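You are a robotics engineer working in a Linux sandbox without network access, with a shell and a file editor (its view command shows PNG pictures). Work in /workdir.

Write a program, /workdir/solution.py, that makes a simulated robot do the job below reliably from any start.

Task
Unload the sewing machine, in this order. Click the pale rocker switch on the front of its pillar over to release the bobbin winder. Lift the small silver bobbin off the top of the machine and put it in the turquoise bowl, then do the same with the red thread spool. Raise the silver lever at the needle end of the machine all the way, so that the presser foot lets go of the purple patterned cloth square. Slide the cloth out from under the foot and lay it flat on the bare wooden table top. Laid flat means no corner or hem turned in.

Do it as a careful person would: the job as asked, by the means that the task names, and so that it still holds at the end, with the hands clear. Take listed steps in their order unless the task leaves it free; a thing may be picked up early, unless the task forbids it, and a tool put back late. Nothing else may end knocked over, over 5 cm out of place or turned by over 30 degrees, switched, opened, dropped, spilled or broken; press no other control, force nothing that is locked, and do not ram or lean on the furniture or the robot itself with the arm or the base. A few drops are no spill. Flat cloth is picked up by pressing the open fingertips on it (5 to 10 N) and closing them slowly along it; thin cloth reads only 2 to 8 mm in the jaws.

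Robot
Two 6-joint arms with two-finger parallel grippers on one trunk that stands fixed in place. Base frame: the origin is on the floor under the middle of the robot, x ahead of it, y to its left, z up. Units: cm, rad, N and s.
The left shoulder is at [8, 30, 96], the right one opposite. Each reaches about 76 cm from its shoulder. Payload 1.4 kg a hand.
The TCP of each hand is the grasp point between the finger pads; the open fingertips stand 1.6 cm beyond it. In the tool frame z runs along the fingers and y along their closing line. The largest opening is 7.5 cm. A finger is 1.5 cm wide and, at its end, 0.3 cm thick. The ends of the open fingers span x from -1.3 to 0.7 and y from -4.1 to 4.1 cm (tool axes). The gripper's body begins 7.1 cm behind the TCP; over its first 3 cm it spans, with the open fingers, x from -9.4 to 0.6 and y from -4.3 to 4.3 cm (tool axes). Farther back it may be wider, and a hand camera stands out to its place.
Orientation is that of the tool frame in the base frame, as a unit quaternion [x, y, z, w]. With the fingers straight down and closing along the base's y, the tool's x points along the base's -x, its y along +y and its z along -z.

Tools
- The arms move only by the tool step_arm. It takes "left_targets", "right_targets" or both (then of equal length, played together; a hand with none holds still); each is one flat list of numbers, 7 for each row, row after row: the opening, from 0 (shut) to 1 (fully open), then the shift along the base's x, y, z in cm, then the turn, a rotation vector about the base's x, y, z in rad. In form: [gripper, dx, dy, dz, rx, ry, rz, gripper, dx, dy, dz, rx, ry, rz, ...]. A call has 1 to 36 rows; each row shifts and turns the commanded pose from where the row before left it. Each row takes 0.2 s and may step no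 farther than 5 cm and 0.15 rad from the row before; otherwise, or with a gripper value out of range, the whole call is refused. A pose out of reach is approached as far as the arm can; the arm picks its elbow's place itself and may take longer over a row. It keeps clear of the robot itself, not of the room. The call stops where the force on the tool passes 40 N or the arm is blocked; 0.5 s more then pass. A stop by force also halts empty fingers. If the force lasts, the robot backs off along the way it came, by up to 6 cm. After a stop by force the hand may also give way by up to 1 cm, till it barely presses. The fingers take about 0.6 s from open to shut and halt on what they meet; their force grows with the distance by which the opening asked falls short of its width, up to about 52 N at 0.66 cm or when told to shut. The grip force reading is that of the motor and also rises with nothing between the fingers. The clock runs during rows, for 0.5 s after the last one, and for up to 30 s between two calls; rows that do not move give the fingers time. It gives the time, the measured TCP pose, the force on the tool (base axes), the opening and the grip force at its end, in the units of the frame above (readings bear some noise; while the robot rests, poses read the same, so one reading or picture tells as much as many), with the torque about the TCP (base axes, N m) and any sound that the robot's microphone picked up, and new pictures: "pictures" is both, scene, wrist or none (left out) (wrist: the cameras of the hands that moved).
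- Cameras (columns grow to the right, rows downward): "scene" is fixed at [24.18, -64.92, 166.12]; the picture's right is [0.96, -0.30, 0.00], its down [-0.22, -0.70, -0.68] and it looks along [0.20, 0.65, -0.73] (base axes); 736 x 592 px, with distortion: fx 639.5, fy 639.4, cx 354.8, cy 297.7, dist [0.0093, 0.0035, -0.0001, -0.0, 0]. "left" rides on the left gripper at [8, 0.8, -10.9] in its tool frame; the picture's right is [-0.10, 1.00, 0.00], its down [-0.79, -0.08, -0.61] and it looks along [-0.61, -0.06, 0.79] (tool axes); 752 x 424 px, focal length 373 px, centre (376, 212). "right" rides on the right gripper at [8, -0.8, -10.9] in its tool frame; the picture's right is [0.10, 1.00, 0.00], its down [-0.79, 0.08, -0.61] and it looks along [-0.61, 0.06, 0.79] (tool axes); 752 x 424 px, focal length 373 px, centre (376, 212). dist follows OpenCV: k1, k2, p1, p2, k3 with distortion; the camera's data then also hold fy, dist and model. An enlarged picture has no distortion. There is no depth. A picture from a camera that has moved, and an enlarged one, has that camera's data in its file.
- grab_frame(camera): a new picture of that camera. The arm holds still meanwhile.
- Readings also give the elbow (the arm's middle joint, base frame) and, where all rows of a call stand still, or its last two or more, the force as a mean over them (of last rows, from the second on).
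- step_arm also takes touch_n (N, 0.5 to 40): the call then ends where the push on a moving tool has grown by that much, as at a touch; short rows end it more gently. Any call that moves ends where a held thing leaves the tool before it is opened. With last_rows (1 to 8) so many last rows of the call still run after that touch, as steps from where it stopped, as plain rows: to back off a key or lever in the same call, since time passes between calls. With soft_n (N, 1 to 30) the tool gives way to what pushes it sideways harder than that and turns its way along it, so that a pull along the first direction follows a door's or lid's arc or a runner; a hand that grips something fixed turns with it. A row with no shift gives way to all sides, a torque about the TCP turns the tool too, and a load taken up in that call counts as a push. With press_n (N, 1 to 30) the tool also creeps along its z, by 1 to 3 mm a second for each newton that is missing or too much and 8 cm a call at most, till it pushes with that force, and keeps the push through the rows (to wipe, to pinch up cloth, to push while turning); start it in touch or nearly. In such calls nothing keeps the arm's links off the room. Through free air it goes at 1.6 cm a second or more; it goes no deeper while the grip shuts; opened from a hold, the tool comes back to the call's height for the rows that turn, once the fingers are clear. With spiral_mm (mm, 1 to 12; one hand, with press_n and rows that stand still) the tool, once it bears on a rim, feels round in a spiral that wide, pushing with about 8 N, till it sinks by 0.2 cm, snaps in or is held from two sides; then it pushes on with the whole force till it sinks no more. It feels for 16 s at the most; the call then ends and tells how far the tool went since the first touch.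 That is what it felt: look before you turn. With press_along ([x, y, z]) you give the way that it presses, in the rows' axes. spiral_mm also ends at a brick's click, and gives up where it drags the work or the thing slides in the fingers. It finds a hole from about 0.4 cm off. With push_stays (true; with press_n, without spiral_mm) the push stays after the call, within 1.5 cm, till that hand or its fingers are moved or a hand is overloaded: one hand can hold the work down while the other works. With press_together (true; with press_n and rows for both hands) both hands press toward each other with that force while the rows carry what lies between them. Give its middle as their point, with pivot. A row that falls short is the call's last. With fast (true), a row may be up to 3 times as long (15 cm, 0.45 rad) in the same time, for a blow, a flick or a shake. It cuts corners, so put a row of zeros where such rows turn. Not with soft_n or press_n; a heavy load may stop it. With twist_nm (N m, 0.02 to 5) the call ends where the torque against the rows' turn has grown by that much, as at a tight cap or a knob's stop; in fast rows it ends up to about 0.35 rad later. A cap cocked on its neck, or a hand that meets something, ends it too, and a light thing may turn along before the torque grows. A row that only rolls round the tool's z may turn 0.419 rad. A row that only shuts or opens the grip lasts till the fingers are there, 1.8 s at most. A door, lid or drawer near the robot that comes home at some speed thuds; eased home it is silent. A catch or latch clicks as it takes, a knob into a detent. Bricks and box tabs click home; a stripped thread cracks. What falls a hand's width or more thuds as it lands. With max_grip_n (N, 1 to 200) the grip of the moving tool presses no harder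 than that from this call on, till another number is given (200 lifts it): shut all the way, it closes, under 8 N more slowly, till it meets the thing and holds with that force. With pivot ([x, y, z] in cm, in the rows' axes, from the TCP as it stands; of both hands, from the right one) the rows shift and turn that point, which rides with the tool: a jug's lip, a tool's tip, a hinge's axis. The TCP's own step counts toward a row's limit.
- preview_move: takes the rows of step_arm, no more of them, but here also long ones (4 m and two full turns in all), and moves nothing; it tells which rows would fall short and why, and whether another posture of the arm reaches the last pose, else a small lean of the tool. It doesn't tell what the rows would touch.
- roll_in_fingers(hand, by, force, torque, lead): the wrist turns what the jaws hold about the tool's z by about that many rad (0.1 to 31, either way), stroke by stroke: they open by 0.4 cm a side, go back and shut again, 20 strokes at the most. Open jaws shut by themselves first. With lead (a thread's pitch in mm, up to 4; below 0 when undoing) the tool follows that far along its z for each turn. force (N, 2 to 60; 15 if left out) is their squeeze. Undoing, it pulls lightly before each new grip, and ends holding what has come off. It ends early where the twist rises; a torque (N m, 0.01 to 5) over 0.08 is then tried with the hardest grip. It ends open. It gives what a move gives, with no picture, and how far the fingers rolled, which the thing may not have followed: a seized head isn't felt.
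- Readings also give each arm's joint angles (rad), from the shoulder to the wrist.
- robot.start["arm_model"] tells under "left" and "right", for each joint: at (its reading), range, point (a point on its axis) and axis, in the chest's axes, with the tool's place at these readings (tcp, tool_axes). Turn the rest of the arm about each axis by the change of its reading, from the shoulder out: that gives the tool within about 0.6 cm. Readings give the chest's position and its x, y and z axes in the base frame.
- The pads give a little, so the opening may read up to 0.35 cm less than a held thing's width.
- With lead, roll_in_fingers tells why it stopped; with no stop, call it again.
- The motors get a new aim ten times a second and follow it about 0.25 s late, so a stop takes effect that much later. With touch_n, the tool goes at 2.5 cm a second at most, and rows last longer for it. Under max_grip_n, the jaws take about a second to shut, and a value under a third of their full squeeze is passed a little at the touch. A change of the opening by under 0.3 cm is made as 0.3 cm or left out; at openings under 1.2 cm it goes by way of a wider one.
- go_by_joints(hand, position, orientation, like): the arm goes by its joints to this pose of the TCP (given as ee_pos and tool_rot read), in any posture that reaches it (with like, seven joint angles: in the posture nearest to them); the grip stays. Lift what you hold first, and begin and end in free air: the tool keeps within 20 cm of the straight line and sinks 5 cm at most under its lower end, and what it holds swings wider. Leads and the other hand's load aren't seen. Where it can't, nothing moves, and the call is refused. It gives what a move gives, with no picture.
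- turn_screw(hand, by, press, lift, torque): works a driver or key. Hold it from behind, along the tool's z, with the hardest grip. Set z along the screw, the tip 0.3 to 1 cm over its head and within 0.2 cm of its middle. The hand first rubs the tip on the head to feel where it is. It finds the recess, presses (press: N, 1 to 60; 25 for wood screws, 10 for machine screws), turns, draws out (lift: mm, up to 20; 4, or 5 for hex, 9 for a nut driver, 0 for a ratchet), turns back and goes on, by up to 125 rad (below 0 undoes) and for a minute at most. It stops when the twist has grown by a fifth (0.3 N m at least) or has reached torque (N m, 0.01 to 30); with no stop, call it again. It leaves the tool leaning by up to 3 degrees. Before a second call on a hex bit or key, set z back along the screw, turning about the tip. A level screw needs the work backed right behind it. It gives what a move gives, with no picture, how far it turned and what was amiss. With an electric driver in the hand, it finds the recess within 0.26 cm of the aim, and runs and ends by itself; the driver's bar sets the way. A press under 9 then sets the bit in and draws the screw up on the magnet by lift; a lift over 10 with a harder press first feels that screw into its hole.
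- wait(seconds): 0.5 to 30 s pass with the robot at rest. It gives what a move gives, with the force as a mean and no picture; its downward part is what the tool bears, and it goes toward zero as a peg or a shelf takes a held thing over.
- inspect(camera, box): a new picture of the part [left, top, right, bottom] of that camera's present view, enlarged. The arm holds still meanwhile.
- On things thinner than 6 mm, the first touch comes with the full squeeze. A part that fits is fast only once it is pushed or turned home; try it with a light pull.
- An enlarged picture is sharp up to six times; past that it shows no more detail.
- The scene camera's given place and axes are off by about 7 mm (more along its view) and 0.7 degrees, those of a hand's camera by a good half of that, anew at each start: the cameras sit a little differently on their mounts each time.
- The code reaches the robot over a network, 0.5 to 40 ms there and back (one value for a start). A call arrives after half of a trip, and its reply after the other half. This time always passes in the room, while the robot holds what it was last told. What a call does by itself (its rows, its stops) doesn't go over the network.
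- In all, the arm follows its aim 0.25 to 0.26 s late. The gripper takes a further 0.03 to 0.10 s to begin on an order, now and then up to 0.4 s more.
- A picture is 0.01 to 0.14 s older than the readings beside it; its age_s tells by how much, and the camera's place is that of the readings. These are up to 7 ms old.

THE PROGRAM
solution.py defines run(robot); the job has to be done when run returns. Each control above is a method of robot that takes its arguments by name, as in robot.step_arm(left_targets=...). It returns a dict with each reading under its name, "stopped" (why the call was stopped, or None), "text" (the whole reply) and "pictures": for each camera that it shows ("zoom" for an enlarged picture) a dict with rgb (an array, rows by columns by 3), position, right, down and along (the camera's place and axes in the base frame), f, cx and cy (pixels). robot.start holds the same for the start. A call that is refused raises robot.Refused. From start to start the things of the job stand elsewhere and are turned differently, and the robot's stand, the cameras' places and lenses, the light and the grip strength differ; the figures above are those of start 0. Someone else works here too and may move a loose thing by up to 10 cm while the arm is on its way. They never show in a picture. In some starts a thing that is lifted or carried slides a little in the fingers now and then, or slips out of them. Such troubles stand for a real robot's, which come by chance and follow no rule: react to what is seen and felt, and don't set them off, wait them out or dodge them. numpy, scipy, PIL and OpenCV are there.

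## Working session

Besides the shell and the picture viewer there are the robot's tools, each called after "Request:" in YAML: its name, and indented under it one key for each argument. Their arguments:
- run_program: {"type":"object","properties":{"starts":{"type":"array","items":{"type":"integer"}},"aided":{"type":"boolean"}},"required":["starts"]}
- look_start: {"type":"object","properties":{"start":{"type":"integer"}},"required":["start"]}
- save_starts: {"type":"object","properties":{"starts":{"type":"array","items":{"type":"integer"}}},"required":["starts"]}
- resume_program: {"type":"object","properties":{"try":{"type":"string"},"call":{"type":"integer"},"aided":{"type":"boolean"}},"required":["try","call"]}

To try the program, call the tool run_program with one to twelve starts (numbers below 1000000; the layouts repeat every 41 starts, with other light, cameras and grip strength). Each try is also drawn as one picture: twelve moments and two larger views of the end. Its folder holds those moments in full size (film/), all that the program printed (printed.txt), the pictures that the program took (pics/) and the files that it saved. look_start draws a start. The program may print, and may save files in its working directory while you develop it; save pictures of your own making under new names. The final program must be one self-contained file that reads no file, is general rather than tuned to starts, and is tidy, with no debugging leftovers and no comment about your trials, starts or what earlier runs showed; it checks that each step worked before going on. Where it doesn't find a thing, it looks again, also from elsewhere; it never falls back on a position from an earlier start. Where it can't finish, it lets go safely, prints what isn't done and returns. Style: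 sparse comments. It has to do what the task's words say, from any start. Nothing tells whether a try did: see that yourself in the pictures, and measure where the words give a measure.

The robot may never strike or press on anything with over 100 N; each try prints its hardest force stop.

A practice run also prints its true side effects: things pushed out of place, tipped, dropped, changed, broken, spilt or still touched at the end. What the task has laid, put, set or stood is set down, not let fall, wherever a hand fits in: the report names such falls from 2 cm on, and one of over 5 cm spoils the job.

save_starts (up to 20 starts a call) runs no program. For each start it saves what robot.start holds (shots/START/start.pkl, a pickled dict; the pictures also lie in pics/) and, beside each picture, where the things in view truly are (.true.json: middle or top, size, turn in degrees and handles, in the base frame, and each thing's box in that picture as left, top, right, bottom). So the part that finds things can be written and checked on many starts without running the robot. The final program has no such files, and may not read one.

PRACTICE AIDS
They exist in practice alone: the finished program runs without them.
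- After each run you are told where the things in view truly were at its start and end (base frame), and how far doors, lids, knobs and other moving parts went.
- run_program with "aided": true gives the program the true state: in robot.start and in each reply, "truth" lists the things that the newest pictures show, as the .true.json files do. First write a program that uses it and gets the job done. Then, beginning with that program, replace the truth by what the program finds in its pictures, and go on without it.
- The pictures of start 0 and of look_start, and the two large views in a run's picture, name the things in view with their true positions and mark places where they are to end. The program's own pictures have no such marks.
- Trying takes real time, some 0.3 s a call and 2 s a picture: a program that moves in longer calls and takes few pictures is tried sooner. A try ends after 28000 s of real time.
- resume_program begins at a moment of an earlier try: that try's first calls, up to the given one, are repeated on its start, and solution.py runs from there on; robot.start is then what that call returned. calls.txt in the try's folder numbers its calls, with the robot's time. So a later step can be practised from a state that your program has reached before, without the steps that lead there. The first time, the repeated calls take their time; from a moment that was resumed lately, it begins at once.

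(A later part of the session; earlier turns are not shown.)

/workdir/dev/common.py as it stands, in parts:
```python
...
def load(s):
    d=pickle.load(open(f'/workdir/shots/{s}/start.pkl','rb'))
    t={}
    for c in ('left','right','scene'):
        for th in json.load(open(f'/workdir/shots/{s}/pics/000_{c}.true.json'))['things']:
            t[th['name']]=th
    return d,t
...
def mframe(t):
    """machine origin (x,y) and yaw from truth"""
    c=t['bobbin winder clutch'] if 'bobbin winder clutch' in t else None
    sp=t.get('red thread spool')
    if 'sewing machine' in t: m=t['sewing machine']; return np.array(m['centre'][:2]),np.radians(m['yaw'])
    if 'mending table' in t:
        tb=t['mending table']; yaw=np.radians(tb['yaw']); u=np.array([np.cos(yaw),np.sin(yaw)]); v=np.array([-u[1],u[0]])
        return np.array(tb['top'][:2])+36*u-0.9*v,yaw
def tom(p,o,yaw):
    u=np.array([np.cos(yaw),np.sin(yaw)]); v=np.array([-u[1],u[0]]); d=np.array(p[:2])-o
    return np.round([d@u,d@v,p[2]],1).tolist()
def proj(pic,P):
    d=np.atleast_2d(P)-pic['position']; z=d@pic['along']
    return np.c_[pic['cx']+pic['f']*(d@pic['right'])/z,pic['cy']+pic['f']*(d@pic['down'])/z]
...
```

View /workdir/view/a.png

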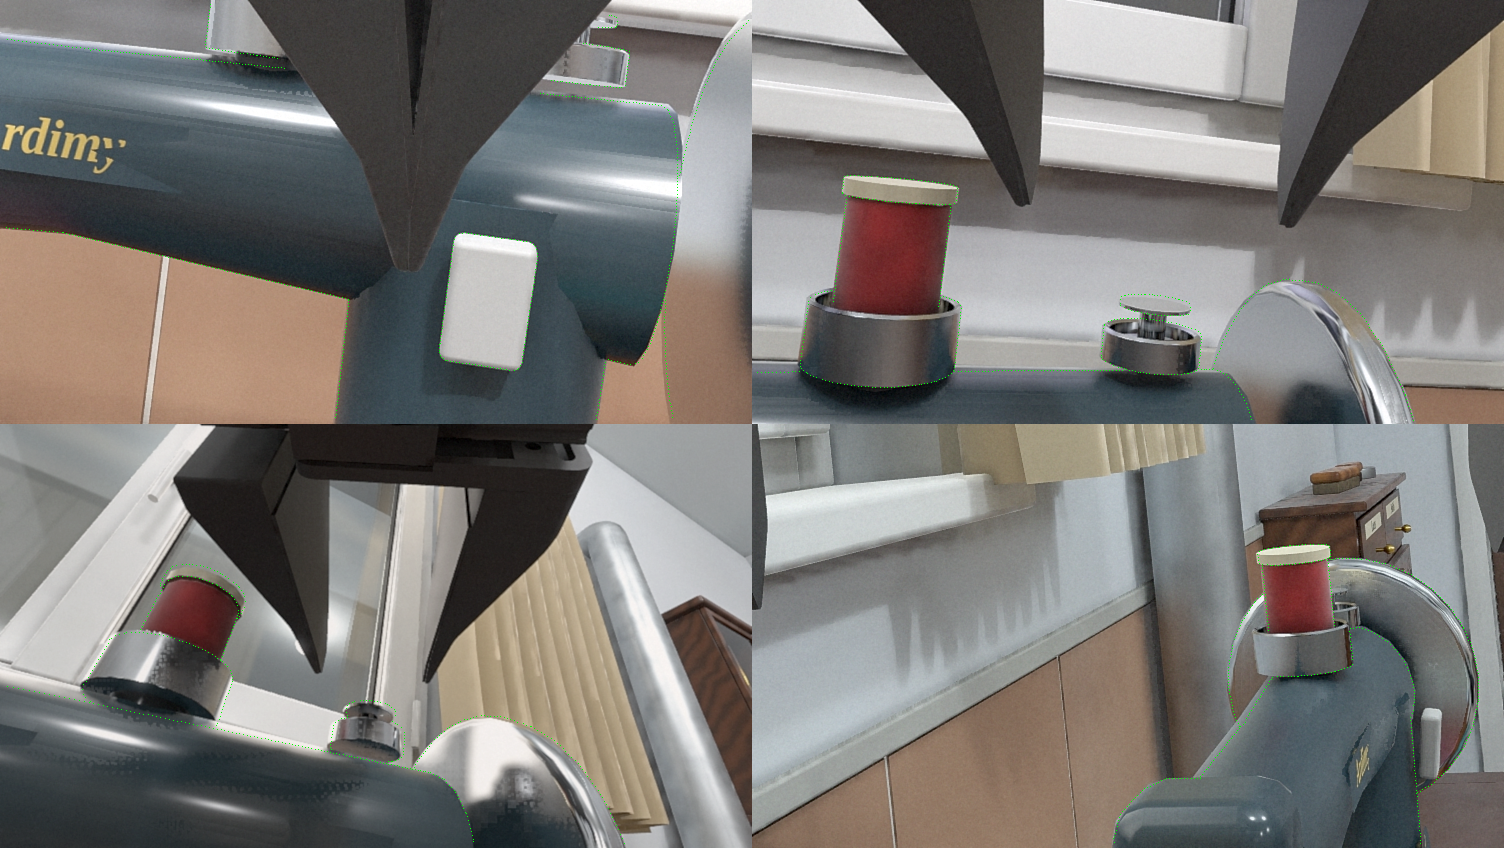

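```bash
mkdir -p /workdir/src && cd /workdir/src && cat > a_vision.py <<'EOF'
"""Unload the sewing machine: rocker, bobbin, spool, lever, cloth.

Places are kept in the machine's frame: the origin is on the table under its
middle, x runs from the needle to the hand wheel, y from front to back, z up.
The hands are guided by fitting the machine's outline in their own cameras.
"""
import cv2
import numpy as np
from scipy.spatial import ConvexHull
from scipy.spatial.transform import Rotation
import pickle  #DEV

inv, norm = np.linalg.inv, np.linalg.norm
X, Y, Z = np.eye(3)
RNG = np.random.default_rng(0)

TABLE_HEIGHT = 76.0
BED_TOP = 5.5
ROCKER = np.array([11.0, -4.0, 19.0])
ROCKER_TILT = 8.0
BOBBIN_CUP = np.array([12.5, 0.0, 25.0])
SPOOL_CUP = np.array([5.0, 0.0, 25.4])
LEVER = np.array([-16.3, 1.2, 16.0])
LEVER_DOWN = 50.0
FOOT = np.array([-13.0, 0.0, BED_TOP])
CLOTH_SIDE, CLOTH_THICK = 12.8, 0.7
BOWL_RADIUS, BOWL_HEIGHT, BOWL_FLOOR = 5.5, 5.1, 0.7


class Unfinished(Exception):
    pass


# ---------------------------------------------------------------- geometry

def turn(vector):
    return Rotation.from_rotvec(vector).as_matrix()


def rotvec(matrix):
    return Rotation.from_matrix(matrix).as_rotvec()


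def pose(axes, place):
    result = np.eye(4)
    result[:3, :3], result[:3, 3] = axes, place
    return result


def shift(vector):
    return pose(np.eye(3), vector)


def apply(frame, points):
    return np.asarray(points, float) @ frame[:3, :3].T + frame[:3, 3]


def nudge(frame, change, pivot):
    spin = turn(change[3:])
    return pose(spin, pivot + change[:3] - spin @ pivot) @ frame


def offset(frame, origin, pivot):
    change = frame @ inv(origin)
    return np.r_[apply(change, pivot) - pivot, rotvec(change[:3, :3])]


def spread(cm, degrees):
    return np.diag(np.r_[np.broadcast_to(cm, 3), np.radians(np.broadcast_to(degrees, 3))] ** 2)


def box(low, high, fillet=0.0):
    low, high = np.add(low, fillet), np.subtract(high, fillet)
    signs = np.array(np.meshgrid([-1, 1], [-1, 1], [-1, 1])).reshape(3, -1).T
    ways = (signs[1:] + 1) / 2
    ways /= norm(ways, axis=1)[:, None]
    return np.concatenate([np.where(s > 0, high, low) + fillet * s * (ways if fillet else ways[:1]) for s in signs])


def lathe(origin, axis, rings, count=24):
    side = np.cross(axis, Y if abs(axis[1]) < 0.9 else X)
    side /= norm(side)
    angle = np.arange(count)[:, None] * 2 * np.pi / count
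    circle = np.cos(angle) * side + np.sin(angle) * np.cross(axis, side)
    return np.concatenate([np.add(origin, along * axis) + radius * circle for along, radius in rings])


class Part:
    """A convex solid of one stuff."""

    def __init__(self, stuff, points):
        self.stuff, self.points = stuff, np.asarray(points, float)
        hull = ConvexHull(self.points)
        faces = hull.equations
        self.planes = np.unique(faces.round(4), axis=0)
        face, corner = np.nonzero(hull.neighbors > np.arange(len(faces))[:, None])
        other = hull.neighbors[face, corner]
        bent = np.abs(faces[face] - faces[other]).max(1) > 1e-4
        face, corner, other = face[bent], corner[bent], other[bent]
        self.ends = np.c_[hull.simplices[face, (corner + 1) % 3], hull.simplices[face, (corner + 2) % 3]]
        self.sides = faces[face], faces[other]

    def distance(self, points):
        return (points @ self.planes[:, :3].T + self.planes[:, 3]).max(1)

    def hit(self, eye, rays):
        rate = rays @ self.planes[:, :3].T
        run = -(self.planes @ np.r_[eye, 1]) / np.where(np.abs(rate) < 1e-9, 1e-9, rate)
        near = np.where(rate < 0, run, -np.inf).max(1)
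        far = np.where(rate >= 0, run, np.inf).min(1)
        return np.where((near < far) & (near > 0), near, np.inf)

    def outline(self, eye, spacing):
        """Points on the silhouette as seen from eye, with their outward normals."""
        front, back = (side @ np.r_[eye, 1] > 0 for side in self.sides)
        a, b = self.points[self.ends[front != back].T]
        normal = np.cross(a - eye, b - eye)
        span = norm(normal, axis=1)
        normal *= (np.sign(((a - self.points.mean(0)) * normal).sum(1)) / span)[:, None]
        angle = np.arctan2(span, ((a - eye) * (b - eye)).sum(1))
        run = np.r_[0, np.cumsum(angle)]
        at = np.arange(spacing / 2, run[-1], spacing)
        i = np.searchsorted(run, at) - 1
        return a[i] + (b[i] - a[i]) * ((at - run[i]) / angle[i])[:, None], normal[i]


# ------------------------------------------------------------------ shapes

def machine_body():
    def ring(x, z, radius):
        return lathe([x, 0, z], X, [(0, radius)])
    return [
        Part('wood', box([-21, -10.5, 0.05], [21, 10.5, 4.48], 0.8)),
        Part('enamel', box([-18.42, -8.45, 4.48], [18.42, 8.45, BED_TOP], 0.25)),
        Part('enamel', lathe([11, 0, 0], Z, [(5.4, 4.45), (9.4, 3.1)])),
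        Part('enamel', lathe([11, 0, 0], Z, [(9.4, 3.22), (20.5, 3.42)])),
        Part('enamel', np.r_[ring(-12, 20.45, 2.74), ring(0, 20.87, 2.48)]),
        Part('enamel', np.r_[ring(0, 20.87, 2.48), ring(14.95, 20.47, 3.31)]),
        Part('enamel', box([-15.6, -2.46, 12.55], [-11.3, 2.46, 23.96], 1.0)),
        Part('chrome', lathe(SPOOL_CUP, Z, [(-1.62, 1.95), (0, 1.95)])),
        Part('chrome', lathe(BOBBIN_CUP, Z, [(-0.9, 1.43), (0, 1.43)])),
        Part('chrome', lathe([17.52, 0, 20.47], X, [(-0.7, 5.65), (-0.3, 6.15), (0.3, 6.15), (0.7, 5.65)], 32)),
        Part('plain', box([-14.7, -5.4, 17.3], [-12.3, -2.5, 19.7])),
        Part('plain', box([9.8, -6.3, 11.8], [12.2, -3.4, 14.2])),
        Part('plain', lathe([0, 0, 14.5], X, [(21, 1.1), (28, 1.1)], 8)),
        Part('plain', box(FOOT + [-0.8, -1.6, 0.7], FOOT + [0.8, 1.6, 7.0])),
    ]


def rocker_shape(tilt):
    return [Part('white', box([-0.9, -0.62, -1.4], [0.9, 0.18, 1.4], 0.2) @ turn(X * np.radians(tilt)).T + ROCKER)]


def lever_axis(angle):
    return -X * np.cos(np.radians(angle)) - Z * np.sin(np.radians(angle))


def lever_shape(angle):
    return [Part('chrome', lathe(LEVER, lever_axis(angle), [(0, 0.39), (4.1, 0.39)], 12))]


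def spool_shape():
    return [Part('red', lathe(SPOOL_CUP, Z, [(-0.8, 1.35), (2.78, 1.35)])),
            Part('cream', lathe(SPOOL_CUP, Z, [(2.78, 1.48), (3.2, 1.48)]))]


def bobbin_shape():
    return [Part('chrome', lathe(BOBBIN_CUP, Z, [(0.62, 1.03), (0.8, 1.03)]))]


def bowl_shape(place):
    rings = [(0, 2.6), (1.3, 3.8), (3.0, 4.85), (4.8, BOWL_RADIUS), (BOWL_HEIGHT, BOWL_RADIUS - 0.05)]
    return [Part('turquoise', lathe(place, Z, rings, 32))]


def finger_shapes(width):
    """Both fingers in the tool frame."""
    kink = [(0.75, -0.05, -1.28), (0.75, 0.6, -1.28), (-2.39, -0.05, -1.28), (-2.39, 0.05, -1.28)]
    tip = [(0.66, -0.05, 1.35), (0.66, 0.22, 1.35), (-0.33, -0.05, 1.35), (-1.34, -0.05, 0.37)]
    root = [(0.82, -0.05, -5.22), (0.82, 2.17, -5.22), (0.58, 2.34, -6.14), (0.58, -0.05, -6.14),
            (-4.83, -0.05, -5.22), (-4.83, 0.45, -5.22)]
    return [Part('finger', (np.array(kink + end) + Y * width / 2) * [1, side, 1])
            for side in (-1, 1) for end in (tip, root)]


# ------------------------------------------------------------------ seeing

# How a stuff differs from what lies behind it, in lightness, blueness and redness.
ANY = (0, 0, 0)
CONTRAST = {
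    'enamel': {'room': (-0.5, 2.5, 0), 'wood': (0, 1.6, 0), 'white': (-2, 0, 0), 'chrome': (-1, 1.5, 0)},
    'wood': {'room': (1.5, -1.5, 0)},
    'white': {'enamel': (2, 0, 0)},
    'red': {'room': (0, 0, 1.8), 'enamel': (0, 0, 1.8), 'chrome': (0, 0, 1.8), 'cream': (0, 0, 1.8)},
    'cream': {'room': (0.5, -3, 0), 'red': (0, 0, -1.8), 'enamel': (1.5, 0, 0)},
    'chrome': {'room': ANY, 'enamel': ANY, 'wood': ANY, 'red': (0, 0, -1.5)},
    'turquoise': {'room': (0, 0, -1.2), 'wood': (0, 0, -1.2), 'enamel': (0, 0, -1.5)},
    'finger': {'room': (-2, 0, 0)},
    'plain': {},
}


def colours(rgb):
    """Lightness, blueness and redness; shade and exposure leave the last two alone."""
    log = np.log(rgb + 6.0)
    return np.stack([log.mean(-1), log[..., 2] - log[..., 0], log[..., 0] - log[..., 1]], -1)


class View:
    """A picture, with the camera's pose as given (base frame) and as fitted (frame)."""

    def __init__(self, picture):
        rgb = picture['rgb']
        self.f, self.centre = float(picture['f']), np.array([picture['cx'], picture['cy']]) - 0.5
        if picture.get('dist') is not None:
            ideal = np.array([[self.f, 0, self.centre[0]], [0, self.f, self.centre[1]], [0, 0, 1]])
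            real = ideal.copy()
            real[1, 1] = picture.get('fy', self.f)
            rgb = cv2.undistort(rgb, real, np.array(picture['dist'], float), None, ideal)
        axes = np.c_[picture['right'], picture['down'], picture['along']]
        self.given = pose(turn(rotvec(axes)), picture['position'])
        self.frame = self.given
        self.rgb = cv2.GaussianBlur(rgb.astype(np.float32), (0, 0), 0.8)
        self.size = np.array(rgb.shape[1::-1])
        self.free = np.ones(rgb.shape[:2], np.uint8)
        self.raw = rgb  #DEV

    def project(self, points, frame=None):
        frame = self.frame if frame is None else frame
        local = (np.asarray(points, float) - frame[:3, 3]) @ frame[:3, :3]
        return self.centre + self.f * local[..., :2] / np.maximum(local[..., 2:], 1e-3)

    def rays(self, pixels):
        flat = (np.atleast_2d(pixels) - self.centre) / self.f
        return np.c_[flat, np.ones(len(flat))] @ self.frame[:3, :3].T

    def on_level(self, pixels, height):
        rays, eye = self.rays(pixels), self.frame[:3, 3]
        return eye + rays * (height - eye[2]) / np.minimum(rays[:, 2:], -1e-3)

    def pick(self, image, pixels):
        index = np.clip(pixels, 0, self.size - 1).round().astype(int)
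        return image[index[..., 1], index[..., 0]]

    def usable(self, pixels, margin=3):
        inside = ((pixels > margin) & (pixels < self.size - 1 - margin)).all(-1)
        return inside & (self.pick(self.free, pixels) > 0)

    def cover(self, solids, frame=None, grow=4):
        mask = np.zeros_like(self.free)
        for points in solids:
            pixels = np.clip(self.project(points, frame), -5000, 5000).astype(np.int32)
            cv2.fillConvexPoly(mask, cv2.convexHull(pixels), 1)
        return cv2.dilate(mask, np.ones((2 * grow + 1,) * 2, np.uint8)) > 0

    def purple(self):
        tone = colours(self.rgb)
        return tone[..., 2] + tone[..., 1] / 2

    def blobs(self, mask, join=3, least=20):
        mask = cv2.morphologyEx((mask & (self.free > 0)).astype(np.uint8), cv2.MORPH_CLOSE,
                                cv2.getStructuringElement(cv2.MORPH_ELLIPSE, (join, join)))
        count, labels, stats, _ = cv2.connectedComponentsWithStats(mask)
        order = sorted(range(1, count), key=lambda i: -stats[i, 4])[:12]
        return [np.argwhere(labels == i)[:, ::-1].astype(float) for i in order if stats[i, 4] >= least]


class Edges:
    """The visible outline of some parts, and what the picture shows across it."""

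    def __init__(self, view, frame, parts, others=(), step=5):
        self.view, self.frame, eye = view, frame, frame[:3, 3]
        found = [part.outline(eye, step / view.f) for part in parts]
        points, normals = (np.concatenate(column) for column in zip(*found))
        owner = np.repeat(np.arange(len(parts)), [len(f[0]) for f in found])
        keep = ((points - eye) @ frame[:3, 2] > 2) & view.usable(view.project(points, frame))
        points, normals, owner = points[keep], normals[keep], owner[keep]
        solids, count = list(parts) + list(others), len(points)
        far = norm(points - eye, axis=1)
        aside = normals * (1.5 * far / view.f)[:, None]
        depth = np.array([solid.hit(eye, np.r_[points - aside, points + aside] - eye) for solid in solids])
        first = np.where(np.isfinite(depth.min(0)), depth.argmin(0), -1)
        stuffs = [solid.stuff for solid in solids] + ['room']
        contrast = [CONTRAST[stuffs[i]].get(stuffs[j]) for i, j in zip(owner, first[count:])]
        keep = (first[:count] == owner) & (depth.min(0)[count:] > 1 - 0.6 / far)
        keep &= np.array([c is not None for c in contrast], bool)
        self.points = points[keep]
        self.contrast = np.array([c for c, k in zip(contrast, keep) if k], np.float32).reshape(-1, 3)
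        across = normals[keep] @ frame[:3, :2]
        self.across = across / norm(across, axis=1)[:, None]
        self.pixels = view.project(self.points, frame)

    def __len__(self):
        return len(self.points)

    def evidence(self, reach):
        steps = np.arange(-reach - 2, reach + 3)[:, None]
        line = self.pixels[:, None] + steps * self.across[:, None]
        along = (self.across[:, ::-1] * [1, -1])[:, None]
        profile = np.mean([cv2.remap(self.view.rgb, (line + k * along).astype(np.float32), None, cv2.INTER_LINEAR,
                                     borderMode=cv2.BORDER_REPLICATE) for k in (-2, 0, 2)], 0)
        tone = colours(profile)
        change = tone[:, :-4] - tone[:, 4:]
        strength = (change * self.contrast[:, None]).sum(-1)
        unsigned = ~self.contrast.any(1)
        strength[unsigned] = 0.7 * norm(change[unsigned], axis=-1)
        return np.tanh(np.maximum(strength, 0)) * self.view.usable(line[:, 2:-2], 1), profile

    def match(self, reach):
        """How far off the true edge lies at each point, and how strong it is."""
        strength, profile = self.evidence(reach)
        steps, rows = np.arange(-reach, reach + 1), np.arange(len(self))
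        best = (strength * np.exp(-0.6 * (steps / reach) ** 2)).argmax(1)
        piece = profile[rows[:, None], np.clip(best[:, None] + np.arange(-1, 6), 0, profile.shape[1] - 1)]
        slope = (np.diff(piece, axis=1) * (piece[:, -1] - piece[:, 0])[:, None]).sum(-1)
        slope = np.maximum(slope, 0) ** 2 + 1e-6
        return steps[best] + slope @ np.arange(-2.5, 3) / slope.sum(1), strength[rows, best]

    def jacobian(self, pivot):
        axes = self.frame[:3, :3]
        local = (self.points - self.frame[:3, 3]) @ axes
        depthwise = -(self.across * local[:, :2]).sum(1) / local[:, 2]
        gain = self.view.f / local[:, 2:] * np.c_[self.across, depthwise] @ axes.T
        return -np.c_[gain, np.cross(self.points - pivot, gain)]

    def support(self, reach=3):
        if len(self) < 8:
            return 0.0
        miss, strength = self.match(reach)
        return float(np.mean((np.abs(miss) < 0.6 * reach) & (strength > 0.3)))


def rough_fit(edges, prior, pivot):
    """The best of many camera poses drawn from the prior."""
    root = np.linalg.cholesky(prior)
    gain = edges.jacobian(pivot) @ root
    reach = int(np.clip(3 * np.percentile(norm(gain, axis=1), 80), 6, 90))
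    strength = edges.evidence(reach)[0].astype(np.float32)
    rows, best = np.arange(len(edges)), np.zeros((1, 6))
    for scale, count in ((1.0, 6000), (0.3, 3000), (0.12, 2000), (0.05, 1000)):
        blur = max(1.0, scale * reach / 18)
        wide = cv2.GaussianBlur(cv2.dilate(strength, np.ones((1, 2 * int(blur / 2) + 1))), (0, 1), blur)
        wide = np.pad(wide - 0.5 * wide.mean(1, keepdims=True), ((0, 0), (1, 1)))
        tries = np.r_[best, best[RNG.integers(len(best), size=count)] + scale * RNG.standard_normal((count, 6))]
        index = np.clip((tries @ gain.T).round().astype(int) + reach + 1, 0, 2 * reach + 2)
        score = wide[rows, index].mean(1) - 0.003 * (tries ** 2).sum(1)
        best = tries[np.argsort(-score)[:max(6, int(40 * scale))]]
    return nudge(edges.frame, root @ best[0], pivot)


def fit(shots, guess, prior, pivot, others=()):
    """The camera pose at which the parts lie on their edges in (view, parts) shots, and the share that do."""
    def outlines(frame, step=5):
        found = [Edges(view, frame, parts, others, step) for view, parts in shots]
        return [edges for edges in found if len(edges) >= 8]

    frame, weight_of_prior = guess, inv(prior)
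    for edges in outlines(guess, 7)[:1]:
        frame = rough_fit(edges, prior, pivot)
    for reach in (10, 6, 4, 3):
        found = outlines(frame)
        if not found:
            return guess, 0.0
        miss, strength = np.concatenate([edges.match(reach) for edges in found], 1)
        gain = np.concatenate([edges.jacobian(pivot) for edges in found])
        pull, change, noise = weight_of_prior @ offset(frame, guess, pivot), np.zeros(6), reach / 3
        for _ in range(6):
            weight = strength ** 2 / (1 + ((miss - gain @ change) / noise) ** 2) ** 2 / (8 * noise ** 2)
            change = np.linalg.solve(gain.T @ (gain * weight[:, None]) + weight_of_prior,
                                     gain.T @ (weight * miss) - pull)
        frame = nudge(frame, change, pivot)
    return frame, float(np.mean((np.abs(miss - gain @ change) < 1.5) & (strength > 0.3)))


def machine_candidates(view):
    """Likely poses of the machine in the base frame, from where its colours lie."""
    tone = colours(cv2.GaussianBlur(view.rgb, (0, 0), 2))
    blue = tone[..., 1] - np.percentile(tone[..., 1], 60)
    dark = tone[..., 0] < np.percentile(tone[..., 0], 85)
    maps = {'enamel': np.clip(blue / 0.3, -1, 1) * dark, 'wood': np.clip(-blue - 0.3, -1, 1),
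            'cloth': 1.5 * np.clip(cv2.GaussianBlur(view.purple(), (0, 0), 3) / 0.3 - 0.5, 0, 1)}
    marks = {
        'enamel': [(x, 0, 20.5) for x in range(-13, 14, 3)] + [(11, 0, z) for z in (8, 11, 14, 17)]
        + [(x, y, BED_TOP) for x in (-2, 3, 16) for y in (-6, 6)] + [(-13.5, 0, 15)],
        'wood': [(x, y, 3.5) for x in range(-18, 19, 6) for y in (-9.8, 9.8)]
        + [(x, y, 3.5) for x in (-20, 20) for y in (-5, 0, 5)],
        'cloth': [FOOT + (x, y, 0.5) for x in (-3, 1, 5) for y in (-6, -2, 2)] + [SPOOL_CUP + Z * 1.4] * 2}
    places = np.array(np.meshgrid(np.arange(20, 100, 2), np.arange(-70, 70, 2), [TABLE_HEIGHT])).reshape(3, -1).T
    found = []
    for yaw in np.radians(np.arange(0, 360, 5)):
        score = 0
        for name, points in marks.items():
            pixels = view.project(places[:, None] + np.array(points) @ turn(Z * yaw).T, view.given)
            score = score + (view.pick(maps[name], pixels) * view.usable(pixels)).mean(1)
        found.append((score.max(), pose(turn(Z * yaw), places[score.argmax()])))
    return [frame for _, frame in sorted(found, key=lambda item: -item[0])[:4]]


def find_machine(view, parts):
    """The machine's pose in the base frame, or None; also sets the view's frame."""
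    prior = spread([2, 2, 1], [0.8, 0.8, 4])
    fits = [fit([(view, parts)], inv(frame) @ view.given, prior, Z * 10) for frame in machine_candidates(view)]
    frame, support = max(fits, key=lambda item: item[1])
    view.support = support  #DEV
    if support < 0.5 or len(Edges(view, frame, parts)) < 60:
        return None
    view.frame, seen = frame, view.given @ inv(frame)
    return pose(turn(Z * np.arctan2(seen[1, 0], seen[0, 0])), np.r_[seen[:2, 3], TABLE_HEIGHT])


def find_bowl(view, machine):
    """The middle of the bowl's foot, or None."""
    found = []
    for pixels in view.blobs(colours(view.rgb)[..., 2] < -0.6, 5, 150)[:4]:
        points = view.on_level(pixels, 0.7 * BOWL_HEIGHT)
        place = np.r_[np.median(points[:, :2], 0), 0]
        if norm(place) > 60 or not 1.2 < points[:, :2].std(0).max() < 8:
            continue
        parts = bowl_shape(place)
        frame, support = fit([(view, parts)], view.frame, spread([2, 2, 0.1], 0.2), place, machine)
        seen = len(Edges(view, frame, parts, machine)) * 5 / view.f * norm(place - frame[:3, 3])
        if support > 0.6 and seen > 12:
            found.append((support * seen, apply(view.frame @ inv(frame), place) * [1, 1, 0]))
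    return max(found, key=lambda item: item[0])[1] if found else None
EOF
cd ../dev; cat > t4.py <<'EOF'
import sys,time; sys.path.insert(0,'/workdir/src')
from common import *; from a_vision import *
parts=machine_body()+rocker_shape(8)+spool_shape()+lever_shape(50)
for s in list(range(42))+[64,71]:
    d,t=load(s); o,yaw=mframe(t); v=View(d['pictures']['scene']); t0=time.process_time()
    M=find_machine(v,parts)
    if M is None: print(s,'FAIL',v.support); continue
    b=find_bowl(v,parts)
    print(s,'q %.2f'%v.support,(M[:2,3]-o).round(1),'%.1f'%np.degrees(np.arctan2(M[1,0],M[0,0])-yaw),'bowl',None if b is None else (b-tom(t['turquoise bowl']['centre'],o,yaw))[:2].round(1),'%.1fs'%(time.process_time()-t0), d['left_ee_pos'][:2],d['right_ee_pos'])
EOF
OMP_NUM_THREADS=1 python3 t4.py
```

```text
0 q 0.62 [1.4 0.5] -0.7 bowl [0.1 0.2] 1.1s [39.79, 29.94] [39.61, -30.08, 88.45]
1 q 0.67 [-1.6 -1.4] 0.3 bowl [0. 0.] 1.0s [39.77, 30.06] [39.66, -29.79, 88.44]
2 q 0.61 [0.5 0.4] -0.1 bowl [0.1 0.1] 1.1s [39.76, 30.01] [39.83, -30.2, 88.45]
3 q 0.76 [-0.4 -1.3] -0.0 bowl [ 0.  -0.1] 1.1s [39.71, 30.03] [39.81, -29.98, 88.43]
4 q 0.88 [-1.   0.4] 0.4 bowl [0. 0.] 1.1s [30.63, 30.07] [39.61, -30.26, 88.41]
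5 q 0.88 [-0.3 -1.4] -0.6 bowl [0. 0.] 1.1s [39.86, 29.79] [39.39, -29.95, 88.4]
6 q 0.57 [-1.8  0.5] 0.3 bowl None 1.1s [39.38, 29.77] [39.89, -30.06, 88.45]
7 q 0.57 [ 0.8 -1. ] -0.1 bowl [-0.   0.3] 1.1s [39.76, 29.74] [39.73, -30.05, 88.42]
8 q 0.80 [-0.8 -0.4] 0.1 bowl [0.1 0. ] 1.0s [39.74, 30.2] [39.74, -30.13, 88.42]
9 q 0.76 [-2.6  0.7] 0.7 bowl [0.1 0.1] 1.0s [39.78, 30.23] [39.7, -30.24, 88.46]
10 q 0.81 [0.  0.3] 0.1 bowl [0.1 0.1] 1.1s [39.79, 30.06] [39.87, -30.03, 88.47]
11 q 0.56 [0.7 0.9] 0.2 bowl [-0.  -0.1] 1.0s [30.81, 30.01] [39.8, -30.04, 88.45]
12 q 0.65 [1.  0.3] -0.5 bowl None 1.0s [39.74, 30.24] [39.69, -30.0, 88.41]
13 q 0.73 [ 0.8 -2.4] -0.7 bowl [0.2 0.1] 1.1s [39.95, 29.77] [39.68, -30.21, 88.44]
14 FAIL 0.2558139534883721
15 q 0.70 [0.5 1.6] -0.3 bowl [0.  0.2] 1.1s [39.73, 29.76] [39.82, -30.02, 88.52]
16 q 0.73 [-0.4  0.4] -0.1 bowl [-0.1 -0. ] 1.1s [39.39, 29.98] [39.67, -30.2, 88.45]
17 q 0.74 [-0.4  1. ] -0.3 bowl [ 0.2 -0.1] 1.0s [39.96, 30.07] [39.64, -30.25, 88.42]
18 q 0.62 [0.4 0.1] -1.3 bowl [ 0.5 -0.5] 1.0s [30.67, 29.98] [39.78, -29.98, 88.43]
19 q 0.63 [-0.6  0.1] -0.8 bowl [ 0.3 -0.3] 1.0s [30.57, 30.08] [39.69, -29.8, 88.48]
20 q 0.66 [-0.5 -0.1] -0.3 bowl [-0.1  0.2] 1.0s [39.64, 29.84] [39.73, -30.01, 88.45]
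21 q 0.72 [ 0.2 -0.5] 0.4 bowl [ 0.1 -0. ] 1.0s [30.34, 30.0] [39.66, -30.02, 88.32]
22 q 0.62 [-0.1  0.5] -0.3 bowl None 1.0s [30.86, 30.07] [39.84, -29.99, 88.43]
23 q 0.82 [-1.3 -1.6] -0.6 bowl [ 0.1 -0. ] 1.0s [39.62, 30.28] [39.74, -30.02, 88.56]
24 q 0.87 [-0.  -0.2] 0.3 bowl None 1.0s [30.71, 30.05] [39.46, -29.93, 88.45]
25 q 0.87 [ 0.6 -0.1] -0.1 bowl [-0.1  0.1] 1.0s [39.67, 30.01] [39.75, -30.05, 88.41]
26 q 0.69 [-1.8 -0.6] 0.2 bowl [0.  0.2] 1.0s [39.77, 29.98] [39.58, -29.94, 88.43]
27 q 0.69 [-0.5 -1. ] 0.2 bowl [0. 0.] 1.0s [30.71, 30.0] [39.67, -30.15, 88.42]
28 q 0.80 [-0.6 -2.3] -0.6 bowl [-0.  0.] 1.0s [39.76, 29.85] [39.85, -30.03, 88.4]
29 q 0.82 [ 0.9 -0.8] -0.6 bowl [-0. -0.] 1.0s [30.66, 30.01] [39.4, -29.73, 88.45]
30 q 0.87 [ 0.  -0.2] -0.1 bowl [-0.   0.2] 1.0s [39.67, 30.07] [18.67, -62.43, 88.56]
31 q 0.55 [0.4 2.6] -1.0 bowl [ 0.1 -0. ] 1.1s [30.28, 30.02] [39.78, -30.04, 88.44]
32 q 0.60 [-1.6 -0.2] -0.0 bowl None 1.1s [30.83, 30.04] [39.71, -30.25, 88.42]
33 q 0.95 [ 0.1 -1. ] 0.2 bowl [-0. -0.] 1.1s [30.61, 30.19] [39.78, -30.17, 88.45]
34 q 0.76 [ 0.4 -1.4] -0.0 bowl [0.  0.1] 1.0s [39.63, 30.0] [39.77, -30.04, 88.44]
35 q 0.85 [-0.1  0.6] -0.1 bowl [0.1 0. ] 1.0s [39.67, 30.04] [39.44, -30.07, 88.46]
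36 q 0.70 [ 0.2 -0.6] 0.1 bowl [0.  0.2] 1.0s [39.77, 29.98] [39.76, -29.82, 88.31]
37 q 0.61 [-1.4  0.6] 0.5 bowl [0.1 0. ] 0.9s [30.57, 30.22] [39.86, -30.18, 88.47]
38 q 0.76 [0.3 1.3] -0.0 bowl [-0.   0.1] 1.0s [39.91, 30.19] [39.89, -29.92, 88.42]
39 q 0.75 [-0.4  0.5] -0.2 bowl [-0.2  0.1] 1.0s [39.75, 29.83] [39.72, -30.22, 88.41]
40 q 0.73 [0.5 1.4] 0.5 bowl [-0.1  0.2] 1.0s [39.82, 29.98] [39.6, -30.07, 88.44]
41 q 0.73 [0.1 0.4] 0.4 bowl [0.2 0.1] 1.0s [39.8, 29.99] [39.64, -29.92, 88.43]
64 q 0.69 [-0.8 -1.3] -0.1 bowl [ 0.  -0.1] 1.0s [39.57, 30.14] [39.67, -30.09, 88.42]
71 q 0.92 [0.1 0.4] 0.1 bowl [-0.   0.1] 1.1s [39.71, 30.27] [18.72, -62.4, 88.55]
```

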